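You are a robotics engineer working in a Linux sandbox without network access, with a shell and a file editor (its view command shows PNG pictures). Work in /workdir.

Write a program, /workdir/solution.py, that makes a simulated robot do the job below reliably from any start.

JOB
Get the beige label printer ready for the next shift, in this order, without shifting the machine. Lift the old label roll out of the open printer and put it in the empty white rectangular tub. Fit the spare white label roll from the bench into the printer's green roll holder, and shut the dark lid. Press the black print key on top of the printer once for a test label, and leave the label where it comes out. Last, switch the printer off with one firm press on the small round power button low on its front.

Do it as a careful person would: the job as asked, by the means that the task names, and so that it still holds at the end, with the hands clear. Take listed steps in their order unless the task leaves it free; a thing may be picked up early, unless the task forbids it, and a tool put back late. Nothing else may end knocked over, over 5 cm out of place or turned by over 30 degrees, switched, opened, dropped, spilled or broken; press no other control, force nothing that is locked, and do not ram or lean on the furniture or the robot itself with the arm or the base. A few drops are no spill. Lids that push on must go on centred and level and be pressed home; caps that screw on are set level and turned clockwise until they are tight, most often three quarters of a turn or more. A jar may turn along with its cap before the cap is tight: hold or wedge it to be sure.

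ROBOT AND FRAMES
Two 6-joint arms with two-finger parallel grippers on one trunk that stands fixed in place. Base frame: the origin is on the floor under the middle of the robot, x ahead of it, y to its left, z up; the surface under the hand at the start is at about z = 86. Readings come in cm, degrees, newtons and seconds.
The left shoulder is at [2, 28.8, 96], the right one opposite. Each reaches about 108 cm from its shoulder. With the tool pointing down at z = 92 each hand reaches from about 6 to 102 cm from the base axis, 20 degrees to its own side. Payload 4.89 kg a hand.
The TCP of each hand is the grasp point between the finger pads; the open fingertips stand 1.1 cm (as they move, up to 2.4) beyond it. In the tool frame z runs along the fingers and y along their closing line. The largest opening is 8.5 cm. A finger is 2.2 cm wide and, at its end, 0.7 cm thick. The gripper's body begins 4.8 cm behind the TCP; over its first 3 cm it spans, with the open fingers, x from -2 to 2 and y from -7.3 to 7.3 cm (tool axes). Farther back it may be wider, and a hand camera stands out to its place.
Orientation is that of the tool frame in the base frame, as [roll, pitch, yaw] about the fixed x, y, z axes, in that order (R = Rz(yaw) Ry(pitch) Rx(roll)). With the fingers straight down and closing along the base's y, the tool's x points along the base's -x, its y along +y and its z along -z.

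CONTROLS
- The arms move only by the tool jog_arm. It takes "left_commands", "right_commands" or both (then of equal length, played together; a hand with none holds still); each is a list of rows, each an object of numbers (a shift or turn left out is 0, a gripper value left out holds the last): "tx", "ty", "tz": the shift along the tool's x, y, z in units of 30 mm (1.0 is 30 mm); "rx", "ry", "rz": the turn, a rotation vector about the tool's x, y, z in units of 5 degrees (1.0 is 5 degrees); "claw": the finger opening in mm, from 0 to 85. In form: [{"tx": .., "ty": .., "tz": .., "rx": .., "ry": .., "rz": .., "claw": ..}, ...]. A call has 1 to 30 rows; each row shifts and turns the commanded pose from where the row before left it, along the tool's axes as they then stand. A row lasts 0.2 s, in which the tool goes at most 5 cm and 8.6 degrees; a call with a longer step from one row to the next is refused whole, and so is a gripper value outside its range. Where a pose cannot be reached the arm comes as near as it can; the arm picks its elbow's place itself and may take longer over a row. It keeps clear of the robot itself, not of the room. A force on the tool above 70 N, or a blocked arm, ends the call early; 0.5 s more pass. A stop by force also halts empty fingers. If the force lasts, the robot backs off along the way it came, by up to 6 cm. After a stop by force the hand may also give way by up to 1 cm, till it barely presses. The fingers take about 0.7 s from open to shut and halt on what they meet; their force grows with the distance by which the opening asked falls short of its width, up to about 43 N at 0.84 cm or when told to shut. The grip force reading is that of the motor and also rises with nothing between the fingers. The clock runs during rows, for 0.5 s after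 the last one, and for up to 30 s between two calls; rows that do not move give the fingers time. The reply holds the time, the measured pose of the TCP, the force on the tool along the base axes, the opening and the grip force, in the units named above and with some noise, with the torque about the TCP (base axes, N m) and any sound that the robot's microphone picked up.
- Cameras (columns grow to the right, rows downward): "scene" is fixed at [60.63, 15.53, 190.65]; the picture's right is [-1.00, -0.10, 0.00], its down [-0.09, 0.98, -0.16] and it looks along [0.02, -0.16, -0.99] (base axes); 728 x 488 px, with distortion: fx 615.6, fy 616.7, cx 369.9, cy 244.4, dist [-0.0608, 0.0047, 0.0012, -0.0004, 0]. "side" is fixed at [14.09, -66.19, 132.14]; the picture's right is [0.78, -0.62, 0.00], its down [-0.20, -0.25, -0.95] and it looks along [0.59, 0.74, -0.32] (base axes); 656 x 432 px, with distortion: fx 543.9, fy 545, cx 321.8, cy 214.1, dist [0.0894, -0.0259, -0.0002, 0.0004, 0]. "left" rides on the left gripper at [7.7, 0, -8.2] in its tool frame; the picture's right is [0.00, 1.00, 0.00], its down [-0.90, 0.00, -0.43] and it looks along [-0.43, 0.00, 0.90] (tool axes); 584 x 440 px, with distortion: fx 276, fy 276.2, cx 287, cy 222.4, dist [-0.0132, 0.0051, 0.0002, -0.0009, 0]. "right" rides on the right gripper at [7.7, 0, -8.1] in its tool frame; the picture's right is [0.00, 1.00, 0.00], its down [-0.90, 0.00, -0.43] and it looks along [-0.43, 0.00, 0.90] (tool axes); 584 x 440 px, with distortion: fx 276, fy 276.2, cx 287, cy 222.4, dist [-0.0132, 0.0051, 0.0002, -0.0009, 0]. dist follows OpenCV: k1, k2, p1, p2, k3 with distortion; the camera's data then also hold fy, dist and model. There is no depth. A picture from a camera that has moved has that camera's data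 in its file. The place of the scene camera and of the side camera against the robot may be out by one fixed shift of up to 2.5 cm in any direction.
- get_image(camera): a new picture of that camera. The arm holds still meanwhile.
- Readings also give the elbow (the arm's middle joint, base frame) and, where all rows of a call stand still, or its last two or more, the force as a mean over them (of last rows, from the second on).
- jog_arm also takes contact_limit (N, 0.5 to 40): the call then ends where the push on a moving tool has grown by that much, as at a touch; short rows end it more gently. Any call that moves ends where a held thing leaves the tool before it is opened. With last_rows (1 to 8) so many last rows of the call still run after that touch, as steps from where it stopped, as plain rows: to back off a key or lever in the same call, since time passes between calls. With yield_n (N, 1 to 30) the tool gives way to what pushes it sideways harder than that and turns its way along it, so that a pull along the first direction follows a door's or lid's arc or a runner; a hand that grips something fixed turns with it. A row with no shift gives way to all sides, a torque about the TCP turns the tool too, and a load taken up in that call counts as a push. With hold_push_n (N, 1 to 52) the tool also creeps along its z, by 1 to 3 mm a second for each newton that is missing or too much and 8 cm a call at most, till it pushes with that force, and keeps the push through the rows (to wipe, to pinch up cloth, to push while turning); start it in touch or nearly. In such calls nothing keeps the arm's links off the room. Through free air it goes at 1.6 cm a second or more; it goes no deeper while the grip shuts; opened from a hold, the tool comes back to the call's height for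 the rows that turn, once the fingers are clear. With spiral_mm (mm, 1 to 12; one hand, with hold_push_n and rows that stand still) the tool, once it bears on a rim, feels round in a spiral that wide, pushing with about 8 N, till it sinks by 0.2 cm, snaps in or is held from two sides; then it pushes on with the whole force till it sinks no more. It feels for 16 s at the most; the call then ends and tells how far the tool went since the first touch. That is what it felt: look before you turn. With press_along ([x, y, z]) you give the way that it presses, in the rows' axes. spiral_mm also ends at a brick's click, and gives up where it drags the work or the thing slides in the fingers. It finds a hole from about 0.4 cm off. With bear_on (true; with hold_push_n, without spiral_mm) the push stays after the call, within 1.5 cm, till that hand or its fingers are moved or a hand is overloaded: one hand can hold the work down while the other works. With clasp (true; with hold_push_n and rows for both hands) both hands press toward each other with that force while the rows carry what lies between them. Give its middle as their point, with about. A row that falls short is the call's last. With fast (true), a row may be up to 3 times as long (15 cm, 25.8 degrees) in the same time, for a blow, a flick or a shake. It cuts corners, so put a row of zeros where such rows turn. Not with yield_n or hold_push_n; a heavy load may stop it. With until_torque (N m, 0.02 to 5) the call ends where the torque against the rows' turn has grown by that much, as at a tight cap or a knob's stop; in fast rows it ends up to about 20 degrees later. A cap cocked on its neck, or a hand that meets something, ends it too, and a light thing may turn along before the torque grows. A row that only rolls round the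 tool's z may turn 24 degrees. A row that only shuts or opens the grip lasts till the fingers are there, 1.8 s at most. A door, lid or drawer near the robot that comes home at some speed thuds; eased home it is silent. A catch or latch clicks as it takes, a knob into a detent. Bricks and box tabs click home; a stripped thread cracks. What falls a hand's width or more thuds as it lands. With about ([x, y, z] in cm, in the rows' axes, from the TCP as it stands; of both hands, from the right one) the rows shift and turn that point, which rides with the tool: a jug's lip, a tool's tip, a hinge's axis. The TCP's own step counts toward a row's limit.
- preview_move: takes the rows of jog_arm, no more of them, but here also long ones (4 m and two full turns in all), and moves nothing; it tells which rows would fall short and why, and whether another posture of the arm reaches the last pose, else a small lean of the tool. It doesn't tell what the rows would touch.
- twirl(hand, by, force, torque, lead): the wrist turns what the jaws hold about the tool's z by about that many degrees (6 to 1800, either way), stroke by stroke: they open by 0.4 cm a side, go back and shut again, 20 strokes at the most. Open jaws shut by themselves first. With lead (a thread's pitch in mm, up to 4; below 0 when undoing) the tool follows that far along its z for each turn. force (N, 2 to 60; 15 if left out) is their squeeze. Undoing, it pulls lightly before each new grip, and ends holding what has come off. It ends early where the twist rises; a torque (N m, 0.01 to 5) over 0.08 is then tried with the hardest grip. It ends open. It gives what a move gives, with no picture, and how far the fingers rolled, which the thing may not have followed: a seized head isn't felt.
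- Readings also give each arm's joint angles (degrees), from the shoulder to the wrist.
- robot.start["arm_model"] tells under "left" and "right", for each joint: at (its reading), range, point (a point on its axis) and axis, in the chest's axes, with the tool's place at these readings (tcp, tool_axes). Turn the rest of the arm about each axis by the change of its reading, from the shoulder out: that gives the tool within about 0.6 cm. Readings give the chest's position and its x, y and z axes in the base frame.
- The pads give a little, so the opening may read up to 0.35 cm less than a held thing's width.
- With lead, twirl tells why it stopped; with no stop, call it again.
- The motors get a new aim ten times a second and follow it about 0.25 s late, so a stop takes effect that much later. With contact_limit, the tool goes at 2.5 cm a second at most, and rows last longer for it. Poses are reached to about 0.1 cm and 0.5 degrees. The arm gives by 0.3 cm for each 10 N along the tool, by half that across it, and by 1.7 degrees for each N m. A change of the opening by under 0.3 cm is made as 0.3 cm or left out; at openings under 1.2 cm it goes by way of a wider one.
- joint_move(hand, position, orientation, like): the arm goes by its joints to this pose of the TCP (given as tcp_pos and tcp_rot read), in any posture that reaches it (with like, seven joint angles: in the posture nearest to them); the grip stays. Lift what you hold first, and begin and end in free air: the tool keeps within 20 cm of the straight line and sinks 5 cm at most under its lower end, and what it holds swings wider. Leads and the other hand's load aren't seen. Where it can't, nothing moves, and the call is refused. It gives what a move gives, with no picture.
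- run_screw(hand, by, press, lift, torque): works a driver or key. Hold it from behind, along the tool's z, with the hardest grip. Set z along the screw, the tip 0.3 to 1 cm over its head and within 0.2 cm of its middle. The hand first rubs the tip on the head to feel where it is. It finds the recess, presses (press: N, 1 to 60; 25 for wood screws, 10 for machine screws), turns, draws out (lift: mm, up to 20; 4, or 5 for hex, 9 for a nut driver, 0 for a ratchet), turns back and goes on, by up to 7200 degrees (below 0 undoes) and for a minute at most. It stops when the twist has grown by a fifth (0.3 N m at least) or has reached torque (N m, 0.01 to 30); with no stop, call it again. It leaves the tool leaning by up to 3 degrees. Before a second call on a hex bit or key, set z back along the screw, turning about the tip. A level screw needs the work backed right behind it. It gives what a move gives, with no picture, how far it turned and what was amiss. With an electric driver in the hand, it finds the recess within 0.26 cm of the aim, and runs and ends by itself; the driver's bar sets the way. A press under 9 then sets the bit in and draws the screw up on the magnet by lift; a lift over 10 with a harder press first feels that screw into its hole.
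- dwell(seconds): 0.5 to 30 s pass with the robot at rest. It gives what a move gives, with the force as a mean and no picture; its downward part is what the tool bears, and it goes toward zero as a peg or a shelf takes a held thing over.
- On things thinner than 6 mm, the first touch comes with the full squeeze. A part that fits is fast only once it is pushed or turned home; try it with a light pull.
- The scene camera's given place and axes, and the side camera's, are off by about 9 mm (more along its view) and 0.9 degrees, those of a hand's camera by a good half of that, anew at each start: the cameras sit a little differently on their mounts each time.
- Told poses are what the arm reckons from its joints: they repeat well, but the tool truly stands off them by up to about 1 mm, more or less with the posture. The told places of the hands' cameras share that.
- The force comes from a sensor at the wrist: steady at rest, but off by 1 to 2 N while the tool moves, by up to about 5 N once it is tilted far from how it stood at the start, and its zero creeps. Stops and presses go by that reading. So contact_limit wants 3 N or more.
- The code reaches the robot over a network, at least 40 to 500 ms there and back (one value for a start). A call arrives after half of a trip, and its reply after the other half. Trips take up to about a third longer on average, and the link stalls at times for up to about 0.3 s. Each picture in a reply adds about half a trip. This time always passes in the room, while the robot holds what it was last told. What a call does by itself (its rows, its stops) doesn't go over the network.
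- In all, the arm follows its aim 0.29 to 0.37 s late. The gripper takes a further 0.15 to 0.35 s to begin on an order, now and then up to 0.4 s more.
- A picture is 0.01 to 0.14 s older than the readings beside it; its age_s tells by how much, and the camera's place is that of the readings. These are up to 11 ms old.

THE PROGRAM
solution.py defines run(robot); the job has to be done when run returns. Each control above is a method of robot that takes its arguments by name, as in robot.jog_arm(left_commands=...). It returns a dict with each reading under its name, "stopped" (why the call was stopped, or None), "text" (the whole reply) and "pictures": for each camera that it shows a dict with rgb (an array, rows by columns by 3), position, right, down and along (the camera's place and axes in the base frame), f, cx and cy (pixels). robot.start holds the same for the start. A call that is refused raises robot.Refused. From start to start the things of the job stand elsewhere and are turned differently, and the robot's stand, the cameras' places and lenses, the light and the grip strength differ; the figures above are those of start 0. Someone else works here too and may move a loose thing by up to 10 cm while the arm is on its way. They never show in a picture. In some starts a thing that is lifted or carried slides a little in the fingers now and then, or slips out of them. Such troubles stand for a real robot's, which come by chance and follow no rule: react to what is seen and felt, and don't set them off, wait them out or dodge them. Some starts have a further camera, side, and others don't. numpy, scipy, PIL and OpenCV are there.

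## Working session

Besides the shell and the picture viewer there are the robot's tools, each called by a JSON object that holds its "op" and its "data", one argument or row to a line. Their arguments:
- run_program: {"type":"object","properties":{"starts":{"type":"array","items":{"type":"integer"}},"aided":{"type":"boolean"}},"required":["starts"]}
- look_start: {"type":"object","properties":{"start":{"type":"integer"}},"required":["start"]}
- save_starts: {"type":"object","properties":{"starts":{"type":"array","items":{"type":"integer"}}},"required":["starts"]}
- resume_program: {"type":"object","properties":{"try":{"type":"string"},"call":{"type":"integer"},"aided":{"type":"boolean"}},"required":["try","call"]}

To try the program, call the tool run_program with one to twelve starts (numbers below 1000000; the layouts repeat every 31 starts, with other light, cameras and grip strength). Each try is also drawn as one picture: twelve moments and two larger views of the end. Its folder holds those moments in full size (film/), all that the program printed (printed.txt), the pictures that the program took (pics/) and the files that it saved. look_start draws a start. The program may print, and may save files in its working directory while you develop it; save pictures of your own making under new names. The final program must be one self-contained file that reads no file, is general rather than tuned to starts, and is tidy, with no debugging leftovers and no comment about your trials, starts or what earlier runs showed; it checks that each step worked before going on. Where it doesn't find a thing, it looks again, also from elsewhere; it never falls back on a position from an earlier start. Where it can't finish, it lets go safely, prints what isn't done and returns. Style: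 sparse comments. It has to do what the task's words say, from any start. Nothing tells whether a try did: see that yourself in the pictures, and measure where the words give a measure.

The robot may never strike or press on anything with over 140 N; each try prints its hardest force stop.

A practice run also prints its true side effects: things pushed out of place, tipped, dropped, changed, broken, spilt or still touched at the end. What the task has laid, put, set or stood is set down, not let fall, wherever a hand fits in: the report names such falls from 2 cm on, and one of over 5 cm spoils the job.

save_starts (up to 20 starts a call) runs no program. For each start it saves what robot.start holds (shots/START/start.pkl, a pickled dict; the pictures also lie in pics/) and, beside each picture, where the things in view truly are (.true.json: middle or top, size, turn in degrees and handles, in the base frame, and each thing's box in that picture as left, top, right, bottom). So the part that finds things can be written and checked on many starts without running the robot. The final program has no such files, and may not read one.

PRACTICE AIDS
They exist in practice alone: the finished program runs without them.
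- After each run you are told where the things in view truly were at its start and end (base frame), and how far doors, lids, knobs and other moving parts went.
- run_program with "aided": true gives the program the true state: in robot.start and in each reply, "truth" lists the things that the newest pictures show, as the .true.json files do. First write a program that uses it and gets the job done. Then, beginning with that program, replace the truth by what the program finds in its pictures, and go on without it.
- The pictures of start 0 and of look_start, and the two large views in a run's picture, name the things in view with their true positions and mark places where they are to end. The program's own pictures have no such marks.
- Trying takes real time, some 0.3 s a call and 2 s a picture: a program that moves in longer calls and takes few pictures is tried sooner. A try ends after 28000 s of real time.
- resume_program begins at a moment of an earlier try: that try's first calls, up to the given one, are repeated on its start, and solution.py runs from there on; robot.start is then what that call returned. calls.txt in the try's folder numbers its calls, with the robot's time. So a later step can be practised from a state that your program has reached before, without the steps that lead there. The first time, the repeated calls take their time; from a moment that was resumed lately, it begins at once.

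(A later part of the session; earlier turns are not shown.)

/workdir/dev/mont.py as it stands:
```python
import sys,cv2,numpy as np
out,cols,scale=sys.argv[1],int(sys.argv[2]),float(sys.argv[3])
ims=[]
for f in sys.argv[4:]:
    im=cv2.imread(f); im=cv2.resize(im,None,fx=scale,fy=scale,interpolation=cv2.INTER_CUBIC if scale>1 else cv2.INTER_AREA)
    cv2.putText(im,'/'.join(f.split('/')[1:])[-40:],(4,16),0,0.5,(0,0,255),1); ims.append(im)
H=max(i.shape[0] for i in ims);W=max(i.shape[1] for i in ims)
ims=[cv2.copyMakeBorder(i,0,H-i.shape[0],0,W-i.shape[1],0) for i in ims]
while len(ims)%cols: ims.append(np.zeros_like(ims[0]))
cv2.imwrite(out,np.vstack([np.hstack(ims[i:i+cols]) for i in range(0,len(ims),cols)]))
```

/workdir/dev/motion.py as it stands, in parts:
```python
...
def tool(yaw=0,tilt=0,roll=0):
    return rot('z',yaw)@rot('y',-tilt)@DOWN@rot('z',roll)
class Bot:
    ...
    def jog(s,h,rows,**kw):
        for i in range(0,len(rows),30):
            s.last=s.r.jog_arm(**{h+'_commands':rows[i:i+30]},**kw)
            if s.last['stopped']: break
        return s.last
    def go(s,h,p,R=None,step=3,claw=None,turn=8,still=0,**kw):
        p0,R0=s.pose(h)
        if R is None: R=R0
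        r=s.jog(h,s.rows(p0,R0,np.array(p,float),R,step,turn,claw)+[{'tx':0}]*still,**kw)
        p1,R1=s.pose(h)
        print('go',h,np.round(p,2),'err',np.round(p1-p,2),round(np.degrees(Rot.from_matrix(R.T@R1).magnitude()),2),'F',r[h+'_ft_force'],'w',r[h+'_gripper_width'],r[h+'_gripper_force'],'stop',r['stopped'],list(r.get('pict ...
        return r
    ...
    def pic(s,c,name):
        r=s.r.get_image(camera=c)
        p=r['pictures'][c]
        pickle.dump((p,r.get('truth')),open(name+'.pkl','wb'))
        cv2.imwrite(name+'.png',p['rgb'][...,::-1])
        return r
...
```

View /workdir/runs/007_start0/film.png

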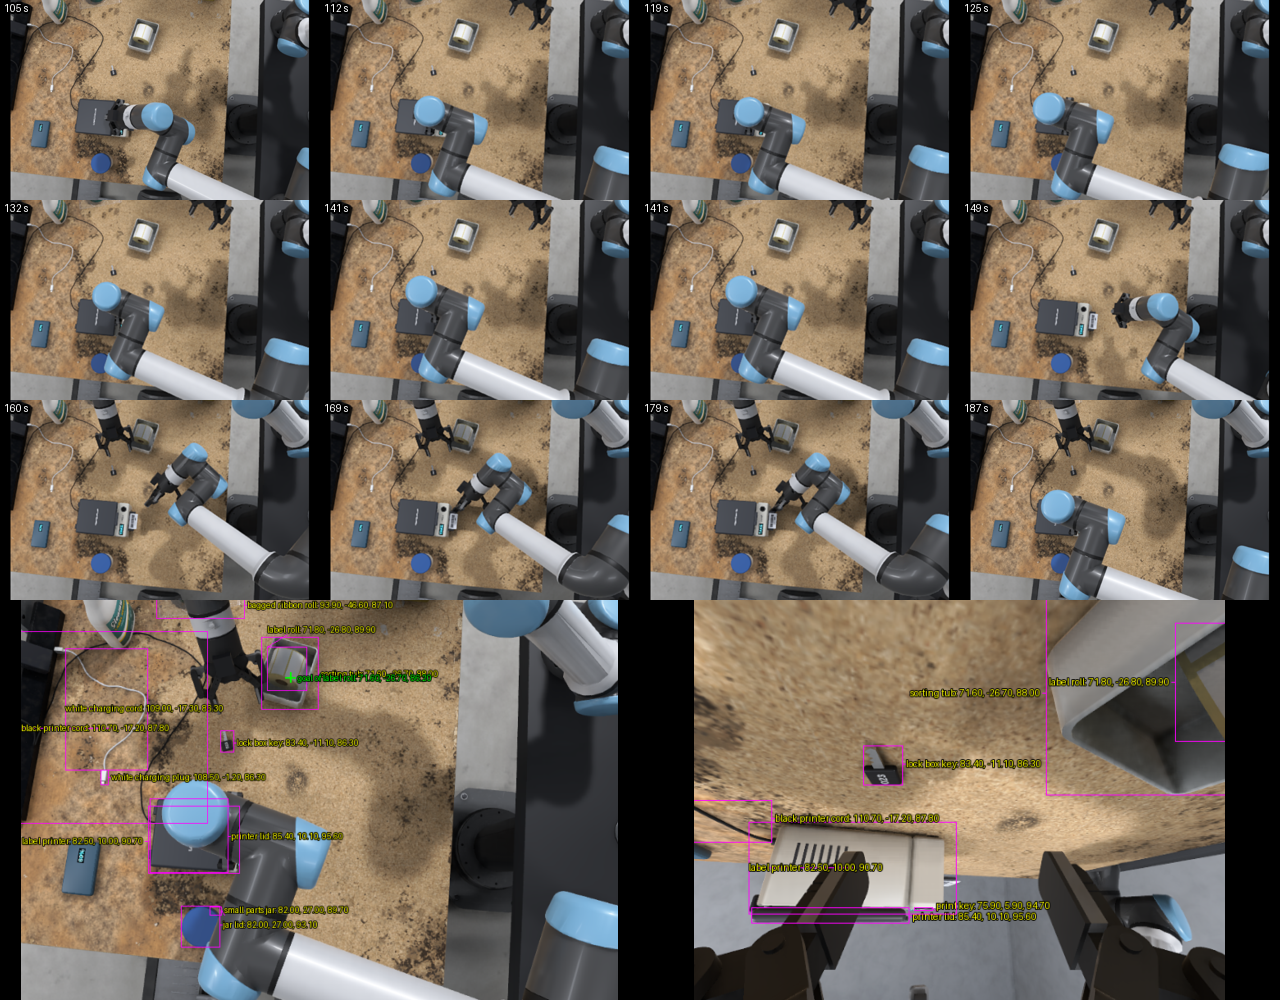

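```bash
cd /workdir; cp dev/motion.py solution.py; cat >> solution.py <<'E'
def show(r):
    print('    ',[(t['name'][-9:],t.get('centre',t.get('top')),t.get('yaw'),t.get('now')) for t in r['truth'] if t['name'] in('label printer','printer power key','print key')])
def corner(R,d):
    c=np.array([(a,b,2.4) for a in(-1.1,1.1) for b in(-.7,.7)])@R.T
    return c[(c@d).argmax()]
def run(robot):
    b=Bot(robot); h='left'
    b.last=robot.dwell(seconds=.5)
    R=tool(45,50,50); print(R.round(2))
    key=np.array([73.4,6,88.5]); d=np.array([1.,0,0])
    p=key-corner(R,d); print(p)
    b.go(h,p+[-8,-4,12],R)
    b.go(h,p+[-5,-3,3],R,contact_limit=5)
    b.go(h,p+[-1,0,0],R,contact_limit=5,still=3)
    for x in (-.1,0,.1,.2,.3,.4,.5):
        r=b.go(h,p+[x,0,0],R,step=.2,still=3); print(r.get('heard'),r['left_mean force']); show(r)
        if r['left_ft_force'][0]<-7: break
    b.go(h,p+[-1.5,0,0],R,still=2)
    b.go(h,p+[-5,-3,3],R)
    b.go(h,p+[-8,-4,12],R)
    b.go(h,[75,10,106],tool()); show(b.pic(h,'c'))
    R=tool(0,35,40); d=np.array([0,0,-1.])
    p=np.array([75.5,6,94.9])-corner(R,d); print(R.round(2),p)
    b.go(h,p+[0,0,3],R)
    for x in (-.1,0,.1,.2,.3,.4,.5,.6):
        r=b.go(h,p+x*d,R,step=.5,still=3); print(r.get('heard'),r['left_mean force']); show(r)
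        if r['left_ft_force'][2]>15: break
    b.go(h,p+[0,0,3],R)
    b.go(h,[75,10,106],tool()); show(b.pic(h,'d'))
E
```

```text
(no output)
```

{"op": "resume_program", "data": {
  "try": "006_start0",
  "call": 103,
  "aided": true
}}

```text
start 0: the program ran to its end; ended at 191 s after 23 calls; force stops 0; side effects: none; picture: runs/008_start0/film.png
truly, at the start (base frame, cm): label roll middle [84.7, 10.0, 90.4], turned -90.0 degrees; sorting tub top [71.6, -26.7, 86.2], turned -12.0 degrees; label roll middle [67.3, 26.0, 89.5], turned -90.0 degrees; printer lid middle [91.7, 10.0, 102.6], turned to 78.0 degrees (shut 0.0, open 105.0); print key middle [75.5, 6.0, 94.7], slid to -0.0 (shut 0.0, open 0.2); printer power key middle [73.5, 6.0, 88.5], slid to -0.0 (shut 0.0, open 0.2); label printer middle [82.2, 10.0, 90.7], turned -90.0 degrees
truly, at the end (base frame, cm): label roll middle [71.8, -26.8, 89.9], turned -102.0 degrees; sorting tub top [71.6, -26.7, 86.2], turned -12.0 degrees; label roll middle [84.9, 10.0, 90.4], turned -90.0 degrees; printer lid middle [85.2, 10.0, 95.6], turned to -0.0 degrees (shut 0.0, open 105.0); print key middle [75.7, 5.9, 94.7], slid to -0.0 (shut 0.0, open 0.2); printer power key middle [73.8, 5.9, 88.5], slid to -0.0 (shut 0.0, open 0.2); label printer middle [82.4, 10.0, 90.7], turned -90.0 degrees; jar lid middle [82.0, 27.0, 93.1], turned -90.0 degrees; small parts jar middle [82.0, 27.0, 89.7], turned -90.0 degrees; lock box key middle [83.4, -11.1, 86.3], turned -70.0 degrees; sorting tub middle [71.6, -26.7, 88.0], turned -12.0 degrees; white charging plug middle [108.5, -1.2, 86.3], turned 0.0 degrees; power bank middle [110.0, 18.5, 86.8], turned 0.0 degrees; bag of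 air fittings middle [76.9, -50.0, 87.5], turned -75.0 degrees
truly, parts that move: printer lid turns from 0 (shut) to 105 (open) degrees: 78 at the start, -0 to 78 on the way, -0 at the end; print key slides from 0 (shut) to 2 (open) mm: -0 at the start, -0 to 1.1 on the way, -0 at the end; printer power key slides from 0 (shut) to 2 (open) mm: -0 at the start, -0 to -0 on the way, -0 at the end; top left drawer slides from 0 (shut) to 420 (open) mm: 0 at the start, 0 to 0 on the way, 0 at the end
.6 stop None [] 176.0
None [1.16, -1.5, -2.06]
     [('print key', [75.7, 5.9, 94.7], None, -0.0), ('power key', [73.8, 5.9, 88.5], None, -0.0), ('l printer', [82.4, 10.0, 90.7], -90.0, None)]
go left [75.18  5.83 97.61] err [-0.    0.05  0.04] 0.47 F [0.6, -2.3, -2.4] w 0.0 34.5 stop None [] 177.6
None [0.75, -2.23, -2.29]
     [('print key', [75.7, 5.9, 94.7], None, -0.0), ('power key', [73.8, 5.9, 88.5], None, -0.0), ('l printer', [82.4, 10.0, 90.7], -90.0, None)]
go left [75.18  5.83 97.51] err [-0.   -0.07 -0.07] 0.35 F [1.4, -2.0, -0.8] w 0.0 34.7 stop None [] 179.2
None [1.33, -1.61, -0.82]
     [('print key', [75.7, 5.9, 94.7], None, 0.02), ('power key', [73.8, 5.9, 88.5], None, -0.0), ('l printer', [82.4, 10.0, 90.7], -90.0, None)]
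go left [75.18  5.83 97.41] err [-0.02  0.08  0.03] 0.48 F [1.2, -1.5, -1.7] w 0.0 34.3 stop None [] 180.9
None [1.12, -1.66, -1.51]
     [('print key', [75.7, 5.9, 94.7], None, 0.04), ('power key', [73.8, 5.9, 88.5], None, -0.0), ('l printer', [82.4, 10.0, 90.7], -90.0, None)]
go left [75.18  5.83 97.31] err [-0.   -0.03  0.09] 0.37 F [1.1, -0.3, -0.6] w 0.0 34.9 stop None [] 182.5
click [1.09, -0.12, -0.61]
     [('print key', [75.7, 5.9, 94.7], None, 0.08), ('power key', [73.8, 5.9, 88.5], None, -0.0), ('l printer', [82.4, 10.0, 90.7], -90.0, None)]
go left [75.18  5.83 97.21] err [-0.01 -0.01  0.18] 0.36 F [1.1, -0.8, 3.3] w 0.0 34.2 stop None [] 184.1
None [1.08, -0.89, 3.7]
     [('print key', [75.7, 5.9, 94.7], None, 0.09), ('power key', [73.8, 5.9, 88.5], None, -0.0), ('l printer', [82.4, 10.0, 90.7], -90.0, None)]
go left [75.18  5.83 97.11] err [-0.01 -0.01  0.27] 0.38 F [1.2, -1.1, 8.3] w 0.0 34.4 stop None [] 185.8
None [1.16, -1.0, 8.53]
     [('print key', [75.7, 5.9, 94.6], None, 0.1), ('power key', [73.8, 5.9, 88.5], None, -0.0), ('l printer', [82.4, 10.0, 90.7], -90.0, None)]
go left [75.18  5.83 97.01] err [-0.01 -0.02  0.36] 0.32 F [-1.6, -1.0, 14.2] w 0.0 34.9 stop None [] 187.4
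None [-1.87, -1.06, 14.17]
     [('print key', [75.7, 5.9, 94.6], None, 0.11), ('power key', [73.8, 5.9, 88.5], None, -0.0), ('l printer', [82.4, 10.0, 90.7], -90.0, None)]
go left [ 75.18   5.83 100.61] err [ 0.14  0.03 -0.97] 0.83 F [0.6, -1.3, -1.9] w 0.0 34.7 stop None [] 188.6
go left [ 75  10 106] err [-0.07  0.08  0.11] 0.41 F [-0.1, -0.1, -0.7] w 0.0 34.5 stop None [] 191.0
     [('print key', [75.7, 5.9, 94.7], None, -0.0), ('power key', [73.8, 5.9, 88.5], None, -0.0), ('l printer', [82.4, 10.0, 90.7], -90.0, None)]
```

```bash
cd /workdir; cut -c1-200 runs/008_start0/printed.txt | head -36;  python3 dev/mont.py view/m.jpg 2 0.8 runs/008_start0/{c,d}.png
```

```text
[[-0.83 -0.11  0.54]
 [ 0.25  0.8   0.54]
 [-0.49  0.59 -0.64]]
[71.10832514  5.53633789 89.91182286]
go left [ 63.11   1.54 101.91] err [ 0.02 -0.03  0.03] 0.17 F [1.0, 0.4, -3.5] w 0.0 34.4 stop None [] 151.4
go left [66.11  2.54 92.91] err [-0.04  0.02 -0.07] 0.24 F [0.1, -0.5, -2.8] w 0.0 34.1 stop None [] 156.1
go left [70.11  5.54 89.91] err [ 0.01 -0.04  0.06] 0.5 F [0.3, 0.2, -3.3] w 0.0 34.5 stop None [] 159.8
go left [71.01  5.54 89.91] err [-0.18  0.   -0.11] 0.38 F [-6.1, 0.2, -5.0] w 0.0 35.5 stop None [] 162.3
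None [-6.02, 0.06, -5.01]
     [('print key', [75.5, 6.0, 94.7], None, -0.0), ('power key', [73.5, 6.0, 88.5], None, -0.0), ('l printer', [82.2, 10.0, 90.7], -90.0, None)]
go left [71.11  5.54 89.91] err [-0.05 -0.11 -0.11] 0.37 F [-7.1, -2.5, -8.2] w 0.0 34.4 stop None [] 164.1
None [-6.9, -2.48, -8.22]
     [('print key', [75.7, 5.9, 94.7], None, -0.0), ('power key', [73.8, 5.9, 88.5], None, -0.0), ('l printer', [82.4, 10.0, 90.7], -90.0, None)]
go left [69.61  5.54 89.91] err [0.24 0.09 0.19] 0.43 F [1.1, -0.5, -3.8] w 0.0 34.7 stop None [] 165.6
go left [66.11  2.54 92.91] err [-0.03  0.04 -0.02] 0.41 F [0.4, -0.5, -3.4] w 0.0 34.1 stop None [] 166.8
go left [ 63.11   1.54 101.91] err [ 0.03 -0.04 -0.05] 0.35 F [0.8, -0.1, -4.2] w 0.0 34.4 stop None [] 168.4
go left [ 75  10 106] err [ 0.   -0.06  0.02] 0.33 F [-0.8, -0.1, -0.6] w 0.0 34.6 stop None [] 170.6
     [('print key', [75.7, 5.9, 94.7], None, -0.0), ('power key', [73.8, 5.9, 88.5], None, -0.0), ('l printer', [82.4, 10.0, 90.7], -90.0, None)]
[[-0.63  0.53  0.57]
 [ 0.64  0.77  0.  ]
 [-0.44  0.37 -0.82]] [75.18225266  5.82916474 97.60736993]
go left [ 75.18   5.83 100.61] err [0.02 0.06 0.05] 0.27 F [1.9, -1.5, -1.6] w 0.0 34.3 stop None [] 173.3
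go left [75.18  5.83 97.71] err [ 0.02 -0.07 -0.05] 0.3 F [1.0, -1.7, -1.8] w 0.0 34.6 stop None [] 176.0
None [1.16, -1.5, -2.06]
     [('print key', [75.7, 5.9, 94.7], None, -0.0), ('power key', [73.8, 5.9, 88.5], None, -0.0), ('l printer', [82.4, 10.0, 90.7], -90.0, None)]
go left [75.18  5.83 97.61] err [-0.    0.05  0.04] 0.47 F [0.6, -2.3, -2.4] w 0.0 34.5 stop None [] 177.6
None [0.75, -2.23, -2.29]
     [('print key', [75.7, 5.9, 94.7], None, -0.0), ('power key', [73.8, 5.9, 88.5], None, -0.0), ('l printer', [82.4, 10.0, 90.7], -90.0, None)]
go left [75.18  5.83 97.51] err [-0.   -0.07 -0.07] 0.35 F [1.4, -2.0, -0.8] w 0.0 34.7 stop None [] 179.2
None [1.33, -1.61, -0.82]
     [('print key', [75.7, 5.9, 94.7], None, 0.02), ('power key', [73.8, 5.9, 88.5], None, -0.0), ('l printer', [82.4, 10.0, 90.7], -90.0, None)]
go left [75.18  5.83 97.41] err [-0.02  0.08  0.03] 0.48 F [1.2, -1.5, -1.7] w 0.0 34.3 stop None [] 180.9
None [1.12, -1.66, -1.51]
     [('print key', [75.7, 5.9, 94.7], None, 0.04), ('power key', [73.8, 5.9, 88.5], None, -0.0), ('l printer', [82.4, 10.0, 90.7], -90.0, None)]
go left [75.18  5.83 97.31] err [-0.   -0.03  0.09] 0.37 F [1.1, -0.3, -0.6] w 0.0 34.9 stop None [] 182.5
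click [1.09, -0.12, -0.61]
```

View /workdir/view/m.jpg

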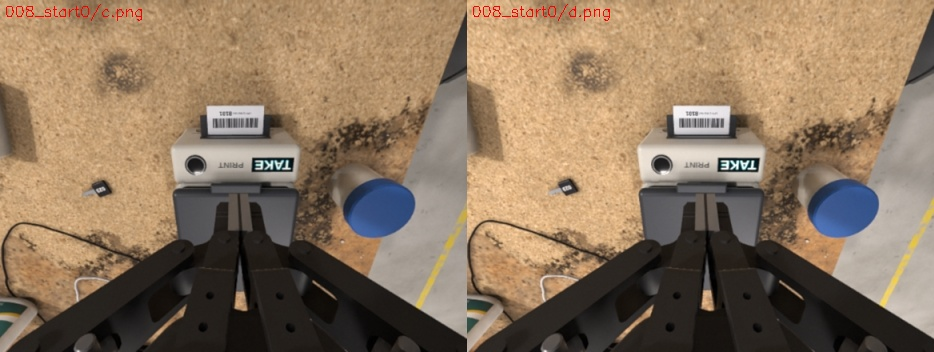

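```bash
cd /workdir; cp dev/motion.py solution.py; cat >> solution.py <<'E'
def show(r):
    print('    ',[(t['name'][-9:],t.get('centre',t.get('top')),t.get('yaw'),t.get('now')) for t in r['truth'] if t['name'] in('label printer','printer power key')])
def corner(R,d):
    c=np.array([(a,b,2.4) for a in(-1.1,1.1) for b in(-.7,.7)])@R.T
    return c[(c@d).argmax()]
def run(robot):
    b=Bot(robot); h='left'
    b.last=robot.dwell(seconds=.5)
    R=tool(-60,25)
    b.go(h,[85,10,106],R)
    b.go(h,[85,10,99.5],R)
    b.go(h,[85,10,97.5],R,step=.2,contact_limit=4)
    r=b.jog(h,[{'tx':0}]*8,hold_push_n=25,bear_on=True,press_along=list(map(float,R.T@[0,0,-1]))); print(r['text'][-300:],r['left_ft_force'],r['left_tcp_pos'])
    h='right'
    R=tool(45,50,70)
    key=np.array([73.4,6,88.5]); d=np.array([1.,0,0])
    p=key-corner(R,d); print(p)
    b.go(h,p+[-10,-6,12],R,claw=0); print(b.last['right_joint angles'])
    b.go(h,p+[-5,-3,3],R,contact_limit=5)
    b.go(h,p+[-1,0,0],R,contact_limit=5,still=3)
    for x in (0,.15,.3,.45,.6,.75,.9,1.05):
        r=b.go(h,p+[x,0,0],R,step=.5,still=3); print(r.get('heard'),r['right_mean force'],r['left_ft_force']); show(b.pic('scene',f'b{x}'))
        if r['right_ft_force'][0]<-27: break
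    b.go(h,p+[-1.5,0,0],R,still=2)
    b.go(h,p+[-5,-3,3],R)
    b.go(h,p+[-15,-14,12],R); b.pic('scene','c0')
    b.go('left',[85,10,106],None)
    b.go('left',[75,10,106],tool()); show(b.pic('left','c'))
E
```

```text
(no output)
```

{"op": "resume_program", "data": {
  "try": "006_start0",
  "call": 84,
  "aided": true
}}

```text
start 0: the program ran to its end; ended at 170 s after 27 calls; force stops 0; side effects: none; picture: runs/009_start0/film.png
truly, at the start (base frame, cm): label roll middle [84.7, 10.0, 90.4], turned -90.0 degrees; sorting tub top [71.6, -26.7, 86.2], turned -12.0 degrees; label roll middle [67.3, 26.0, 89.5], turned -90.0 degrees; printer lid middle [91.7, 10.0, 102.6], turned to 78.0 degrees (shut 0.0, open 105.0); print key middle [75.5, 6.0, 94.7], slid to -0.0 (shut 0.0, open 0.2); printer power key middle [73.5, 6.0, 88.5], slid to -0.0 (shut 0.0, open 0.2); label printer middle [82.2, 10.0, 90.7], turned -90.0 degrees
truly, at the end (base frame, cm): label roll middle [71.8, -26.8, 89.9], turned -102.0 degrees; sorting tub top [71.6, -26.7, 86.2], turned -12.0 degrees; label roll middle [84.9, 10.0, 90.4], turned -89.0 degrees; printer lid middle [85.3, 10.1, 95.6], turned to -0.0 degrees (shut 0.0, open 105.0); print key middle [75.8, 5.9, 94.7], slid to -0.0 (shut 0.0, open 0.2); printer power key middle [73.8, 5.9, 88.5], slid to -0.0 (shut 0.0, open 0.2); label printer middle [82.4, 10.0, 90.7], turned -89.0 degrees; jar lid middle [82.0, 27.0, 93.1], turned -90.0 degrees; small parts jar middle [82.0, 27.0, 89.7], turned -90.0 degrees; sorting tub middle [71.6, -26.7, 88.0], turned -12.0 degrees; lock box key middle [83.4, -11.1, 86.3], turned -70.0 degrees; white charging plug middle [108.5, -1.2, 86.3],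 turned 0.0 degrees; power bank middle [110.0, 18.5, 86.8], turned 0.0 degrees; top left drawer middle [60.3, 0.0, 60.7], slid to 0.0 (shut 0.0, open 42.0)
truly, parts that move: printer lid turns from 0 (shut) to 105 (open) degrees: 78 at the start, -0 to 78 on the way, -0 at the end; print key slides from 0 (shut) to 2 (open) mm: -0 at the start, -0 to -0 on the way, -0 at the end; printer power key slides from 0 (shut) to 2 (open) mm: -0 at the start, -0 to 1.4 on the way, -0 at the end; top left drawer slides from 0 (shut) to 420 (open) mm: 0 at the start, 0 to 0 on the way, 0 at the end
07  -1.21 101.25] err [ 0.1  -0.03  0.05] 0.17 F [-0.1, -0.4, -0.9] w 0.0 33.9 stop None [] 138.4
[17.9, 18.0, 0.0, 115.1, 179.8, 69.6, 51.7]
go right [66.07  1.79 92.25] err [ 0.02  0.07 -0.  ] 0.32 F [-0.4, -0.3, -0.3] w 0.0 33.7 stop None [] 143.5
go right [70.07  4.79 89.25] err [-0.04 -0.03 -0.02] 0.2 F [0.0, -0.1, -0.5] w 0.0 33.4 stop None [] 147.3
go right [71.07  4.79 89.25] err [ 0.03  0.08 -0.  ] 0.2 F [-0.6, -0.6, -1.0] w 0.0 33.7 stop None [] 149.4
None [-0.46, -0.33, -0.91] [-0.9, -1.7, 24.1]
     [('power key', [73.5, 6.0, 88.5], None, -0.0), ('l printer', [82.2, 10.0, 90.7], -90.0, None)]
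go right [71.22  4.79 89.25] err [0.01 0.03 0.06] 0.51 F [-1.8, 0.8, -0.6] w 0.0 33.9 stop None [] 151.4
click [-1.45, 0.62, -0.78] [-1.1, -1.9, 24.1]
     [('power key', [73.6, 6.0, 88.5], None, 0.09), ('l printer', [82.2, 10.0, 90.7], -90.0, None)]
go right [71.37  4.79 89.25] err [-0.12 -0.02  0.04] 0.39 F [-5.0, 0.8, 1.2] w 0.0 33.1 stop None [] 153.4
None [-4.94, 0.78, 1.12] [-0.3, -1.8, 24.0]
     [('power key', [73.6, 6.0, 88.5], None, 0.1), ('l printer', [82.2, 10.0, 90.7], -90.0, None)]
go right [71.52  4.79 89.25] err [-0.25 -0.02  0.05] 0.23 F [-11.5, -2.1, 1.8] w 0.0 33.8 stop None [] 155.3
None [-10.96, -0.35, 1.88] [0.0, -1.9, 23.3]
     [('power key', [73.7, 6.0, 88.5], None, 0.11), ('l printer', [82.2, 10.0, 90.7], -90.0, None)]
go right [71.67  4.79 89.25] err [-0.4  -0.04  0.07] 0.4 F [-22.5, -2.7, 1.9] w 0.0 33.8 stop None [] 157.3
None [-22.37, -2.59, 2.12] [0.9, -2.2, 24.8]
     [('power key', [73.7, 6.0, 88.5], None, 0.13), ('l printer', [82.2, 10.0, 90.7], -90.0, None)]
go right [71.82  4.79 89.25] err [-0.24 -0.08  0.03] 0.23 F [-30.9, -5.9, 4.4] w 0.0 33.2 stop None [] 159.5
None [-31.28, -5.88, 4.52] [3.0, -0.9, 24.0]
     [('power key', [74.0, 5.9, 88.5], None, 0.14), ('l printer', [82.4, 10.0, 90.7], -89.0, None)]
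go right [69.57  4.79 89.25] err [ 1.03  0.06 -0.29] 0.77 F [0.3, -0.4, -1.2] w 0.0 33.6 stop None [] 161.2
go right [66.07  1.79 92.25] err [-0.05 -0.04 -0.06] 0.26 F [0.3, 0.0, -0.8] w 0.0 33.4 stop None [] 162.7
go right [ 56.07  -9.21 101.25] err [ 0.02  0.09 -0.01] 0.4 F [0.1, 0.3, -1.2] w 0.0 33.5 stop None [] 164.7
go left [ 85  10 106] err [-0.03 -0.06 -1.61] 1.16 F [0.0, -1.7, -1.4] w 0.0 34.6 stop None [] 166.5
go left [ 75  10 106] err [ 0.01 -0.06 -0.04] 0.22 F [-0.2, 0.5, -1.1] w 0.0 34.8 stop None [] 169.1
     [('power key', [73.8, 5.9, 88.5], None, -0.0), ('l printer', [82.4, 10.0, 90.7], -89.0, None)]
```

```bash
cd /workdir; cut -c1-200 runs/009_start0/printed.txt | head -24;  cd runs/009_start0; python3 - <<'E'
import cv2,glob,numpy as np
fs=sorted(glob.glob('b*.png'),key=lambda f:float(f[1:-4]))+['c0.png']
ims=[cv2.resize(cv2.imread(f)[210:370,200:360],None,fx=2,fy=2) for f in fs]+[cv2.resize(cv2.imread('c.png')[100:260,210:370],None,fx=2,fy=2)]
while len(ims)%5: ims.append(ims[0]*0)
cv2.imwrite('/workdir/view/m.jpg',np.vstack([np.hstack(ims[i:i+5]) for i in range(0,len(ims),5)]))
E
```

```text
go left [ 85  10 106] err [ 0.02 -0.09  0.12] 0.22 F [0.5, -0.5, -0.9] w 0.0 34.9 stop None [] 128.9
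go left [85.  10.  99.5] err [ 0.    0.02 -0.08] 0.17 F [0.8, -2.0, 0.2] w 0.0 34.7 stop None [] 130.3
go left [85.  10.  97.5] err [0.02 0.03 1.4 ] 0.17 F [0.6, -0.8, 0.0] w 0.0 32.9 stop stopped in row 6 (left hand): the force on the tool changed by as much as was asked; the commanded pose now lies o
ipper_force: 0.0
right_joint angles: [-10.1, -18.1, 0.0, 116.7, 112.1, 62.8, -61.8]
right_elbow: [-6.89, -39.02, 136.39]
left joints allow a turn about the tool's z of: [120.0, -220.0]
chest position: [-0.07, -0.01, 96.02]
chest axes: [[1.0, 0.0, 0.0008], [0.0, 1.0, 0.0001], [-0.0008, -0.0001, 1.0]] [-1.3, -2.1, 24.0] [85.0, 10.05, 98.87]
[71.06838516  4.79162115 89.25059495]
go right [ 61.07  -1.21 101.25] err [ 0.1  -0.03  0.05] 0.17 F [-0.1, -0.4, -0.9] w 0.0 33.9 stop None [] 138.4
[17.9, 18.0, 0.0, 115.1, 179.8, 69.6, 51.7]
go right [66.07  1.79 92.25] err [ 0.02  0.07 -0.  ] 0.32 F [-0.4, -0.3, -0.3] w 0.0 33.7 stop None [] 143.5
go right [70.07  4.79 89.25] err [-0.04 -0.03 -0.02] 0.2 F [0.0, -0.1, -0.5] w 0.0 33.4 stop None [] 147.3
go right [71.07  4.79 89.25] err [ 0.03  0.08 -0.  ] 0.2 F [-0.6, -0.6, -1.0] w 0.0 33.7 stop None [] 149.4
None [-0.46, -0.33, -0.91] [-0.9, -1.7, 24.1]
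     [('power key', [73.5, 6.0, 88.5], None, -0.0), ('l printer', [82.2, 10.0, 90.7], -90.0, None)]
go right [71.22  4.79 89.25] err [0.01 0.03 0.06] 0.51 F [-1.8, 0.8, -0.6] w 0.0 33.9 stop None [] 151.4
click [-1.45, 0.62, -0.78] [-1.1, -1.9, 24.1]
     [('power key', [73.6, 6.0, 88.5], None, 0.09), ('l printer', [82.2, 10.0, 90.7], -90.0, None)]
go right [71.37  4.79 89.25] err [-0.12 -0.02  0.04] 0.39 F [-5.0, 0.8, 1.2] w 0.0 33.1 stop None [] 153.4
None [-4.94, 0.78, 1.12] [-0.3, -1.8, 24.0]
     [('power key', [73.6, 6.0, 88.5], None, 0.1), ('l printer', [82.2, 10.0, 90.7], -90.0, None)]
go right [71.52  4.79 89.25] err [-0.25 -0.02  0.05] 0.23 F [-11.5, -2.1, 1.8] w 0.0 33.8 stop None [] 155.3
```

View /workdir/view/m.jpg

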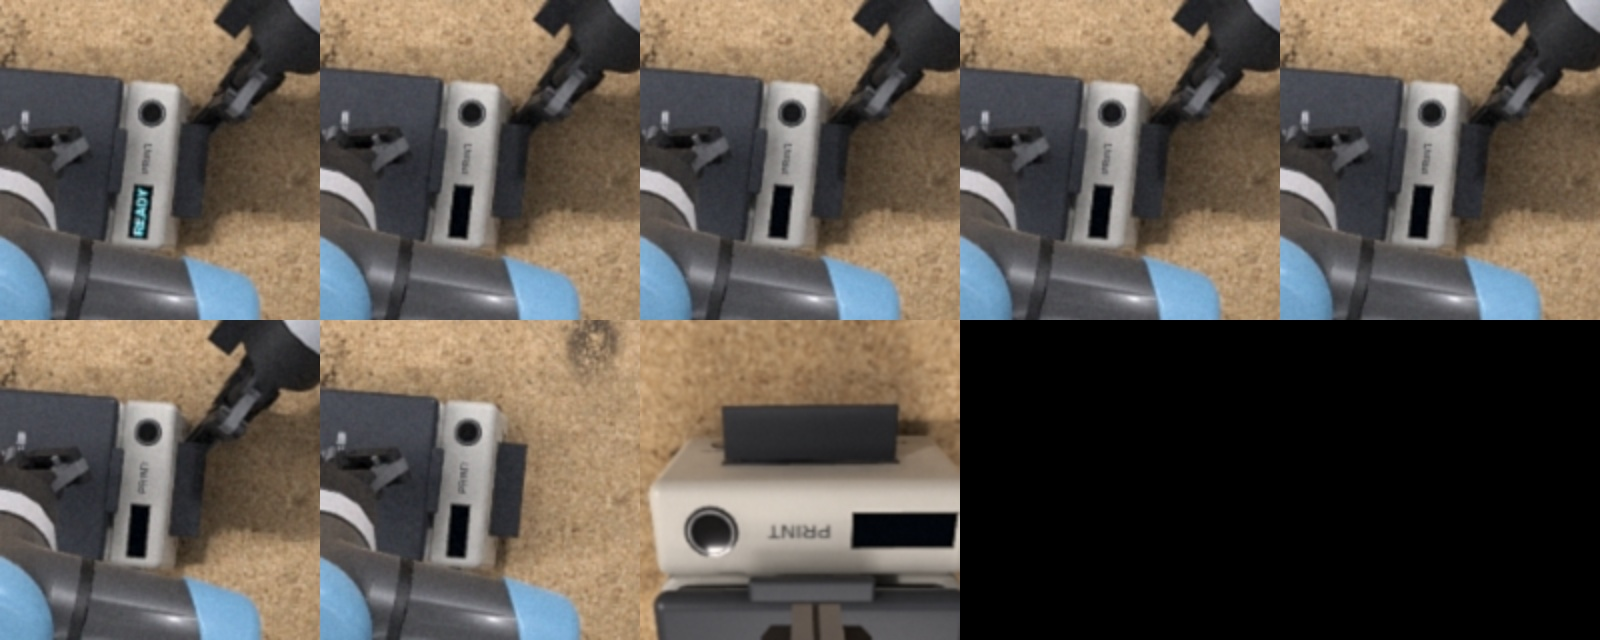

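{"op": "resume_program", "data": {
  "try": "006_start0",
  "call": 103,
  "aided": true
}}

```text
start 0: the program ran to its end; ended at 192 s after 27 calls; force stops 0; side effects: none; picture: runs/010_start0/film.png
truly, at the start (base frame, cm): label roll middle [84.7, 10.0, 90.4], turned -90.0 degrees; sorting tub top [71.6, -26.7, 86.2], turned -12.0 degrees; label roll middle [67.3, 26.0, 89.5], turned -90.0 degrees; printer lid middle [91.7, 10.0, 102.6], turned to 78.0 degrees (shut 0.0, open 105.0); print key middle [75.5, 6.0, 94.7], slid to -0.0 (shut 0.0, open 0.2); printer power key middle [73.5, 6.0, 88.5], slid to -0.0 (shut 0.0, open 0.2); label printer middle [82.2, 10.0, 90.7], turned -90.0 degrees
truly, at the end (base frame, cm): label roll middle [71.8, -26.8, 89.9], turned -102.0 degrees; sorting tub top [71.6, -26.7, 86.2], turned -12.0 degrees; label roll middle [84.9, 10.0, 90.4], turned -89.0 degrees; printer lid middle [85.3, 10.0, 95.6], turned to -0.0 degrees (shut 0.0, open 105.0); print key middle [75.8, 5.9, 94.7], slid to -0.0 (shut 0.0, open 0.2); printer power key middle [73.9, 5.8, 88.5], slid to -0.0 (shut 0.0, open 0.2); label printer middle [82.5, 10.0, 90.7], turned -89.0 degrees; jar lid middle [82.0, 27.0, 93.1], turned -90.0 degrees; small parts jar middle [82.0, 27.0, 89.7], turned -90.0 degrees; sorting tub middle [71.6, -26.7, 88.0], turned -12.0 degrees; lock box key middle [83.4, -11.1, 86.3], turned -70.0 degrees; white charging plug middle [108.5, -1.2, 86.3], turned 0.0 degrees; power bank middle [110.0, 18.5, 86.8], turned 0.0 degrees; top left drawer middle [60.3, 0.0, 60.7], slid to 0.0 (shut 0.0, open 42.0)
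truly, parts that move: printer lid turns from 0 (shut) to 105 (open) degrees: 78 at the start, -0 to 78 on the way, -0 at the end; print key slides from 0 (shut) to 2 (open) mm: -0 at the start, -0 to -0 on the way, -0 at the end; printer power key slides from 0 (shut) to 2 (open) mm: -0 at the start, -0 to 1.4 on the way, -0 at the end; top left drawer slides from 0 (shut) to 420 (open) mm: 0 at the start, 0 to 0 on the way, 0 at the end; power strip switch turns from -12 (shut) to 12 (open) degrees: 12 at the start, 12 to 12 on the way, 12 at the end
t [ 61.07  -1.21 101.25] err [ 0.01  0.04 -0.01] 0.14 F [-0.2, -0.4, -1.0] w 0.0 32.1 stop None [] 161.5
[18.0, 18.1, 0.0, 115.3, 180.0, 69.7, 51.8]
go right [66.07  1.79 92.25] err [ 0.08 -0.06 -0.01] 0.12 F [-0.1, -0.4, 0.0] w 0.0 31.9 stop None [] 166.6
go right [70.07  4.79 89.25] err [-0.07  0.04 -0.  ] 0.14 F [-0.2, -0.3, -0.7] w 0.0 31.6 stop None [] 170.4
go right [71.07  4.79 89.25] err [ 0.05 -0.05 -0.04] 0.4 F [-1.0, 0.3, -0.2] w 0.0 31.7 stop None [] 172.4
None [-0.86, 0.33, -0.4] [-0.4, -2.6, 24.4]
     [('power key', [73.5, 6.0, 88.5], None, -0.0), ('l printer', [82.2, 10.0, 90.7], -90.0, None)]
go right [71.22  4.79 89.25] err [0.   0.08 0.01] 0.12 F [-1.5, -0.4, -1.4] w 0.0 31.8 stop None [] 174.4
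click [-1.63, -0.52, -1.4] [-0.8, -2.6, 24.5]
     [('power key', [73.6, 6.0, 88.5], None, 0.09), ('l printer', [82.2, 10.0, 90.7], -90.0, None)]
go right [71.37  4.79 89.25] err [-0.13  0.07  0.01] 0.24 F [-4.6, 1.2, -2.1] w 0.0 31.6 stop None [] 176.4
None [-4.39, 1.21, -2.05] [-0.4, -2.5, 24.5]
     [('power key', [73.6, 6.0, 88.5], None, 0.1), ('l printer', [82.2, 10.0, 90.7], -90.0, None)]
go right [71.52  4.79 89.25] err [-0.26  0.06  0.02] 0.38 F [-10.9, 2.3, -0.5] w 0.0 31.8 stop None [] 178.3
None [-10.57, 2.37, -0.29] [-0.1, -2.7, 24.1]
     [('power key', [73.7, 6.0, 88.5], None, 0.11), ('l printer', [82.2, 10.0, 90.7], -90.0, None)]
go right [71.67  4.79 89.25] err [-0.39  0.05  0.05] 0.57 F [-22.2, 2.0, -0.1] w 0.0 31.4 stop None [] 180.3
None [-21.92, 1.93, 0.0] [0.6, -2.7, 25.0]
     [('power key', [73.7, 6.0, 88.5], None, 0.13), ('l printer', [82.2, 10.0, 90.7], -90.0, None)]
go right [71.82  4.79 89.25] err [-0.22 -0.09  0.06] 0.32 F [-28.3, -1.8, 0.9] w 0.0 31.3 stop None [] 182.4
None [-28.3, -2.0, 0.84] [4.8, -1.4, 23.9]
     [('power key', [74.0, 5.8, 88.5], None, 0.14), ('l printer', [82.5, 10.0, 90.7], -89.0, None)]
go right [69.57  4.79 89.25] err [ 1.02 -0.11 -0.15] 0.99 F [0.3, 0.1, -0.8] w 0.0 31.7 stop None [] 184.2
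go right [66.07  1.79 92.25] err [-0.06  0.07  0.04] 0.3 F [0.1, 0.0, -1.3] w 0.0 32.0 stop None [] 185.7
go right [ 56.07  -9.21 101.25] err [ 0.11 -0.06 -0.01] 0.23 F [0.7, 0.6, -0.6] w 0.0 31.4 stop None [] 187.7
go left [ 85  10 106] err [-0.03 -0.09 -1.51] 1.02 F [0.5, -1.7, -1.2] w 0.0 34.5 stop None [] 189.4
go left [ 75  10 106] err [0.   0.02 0.07] 0.22 F [0.2, 0.1, 0.1] w 0.0 34.7 stop None [] 192.1
     [('power key', [73.9, 5.8, 88.5], None, -0.0), ('l printer', [82.5, 10.0, 90.7], -89.0, None)]
```

```bash
cd /workdir; cd runs/010_start0; grep -E "^(None|click)" printed.txt; python3 - <<'E'
import cv2,glob,numpy as np
fs=sorted(glob.glob('b*.png'),key=lambda f:float(f[1:-4]))+['c0.png']
ims=[cv2.resize(cv2.imread(f)[210:370,200:360],None,fx=2,fy=2) for f in fs]+[cv2.resize(cv2.imread('c.png')[100:260,230:390],None,fx=2,fy=2)]
while len(ims)%5: ims.append(ims[0]*0)
cv2.imwrite('/workdir/view/m.jpg',np.vstack([np.hstack(ims[i:i+5]) for i in range(0,len(ims),5)]))
E
```

```text
None [-0.86, 0.33, -0.4] [-0.4, -2.6, 24.4]
click [-1.63, -0.52, -1.4] [-0.8, -2.6, 24.5]
None [-4.39, 1.21, -2.05] [-0.4, -2.5, 24.5]
None [-10.57, 2.37, -0.29] [-0.1, -2.7, 24.1]
None [-21.92, 1.93, 0.0] [0.6, -2.7, 25.0]
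None [-28.3, -2.0, 0.84] [4.8, -1.4, 23.9]
```

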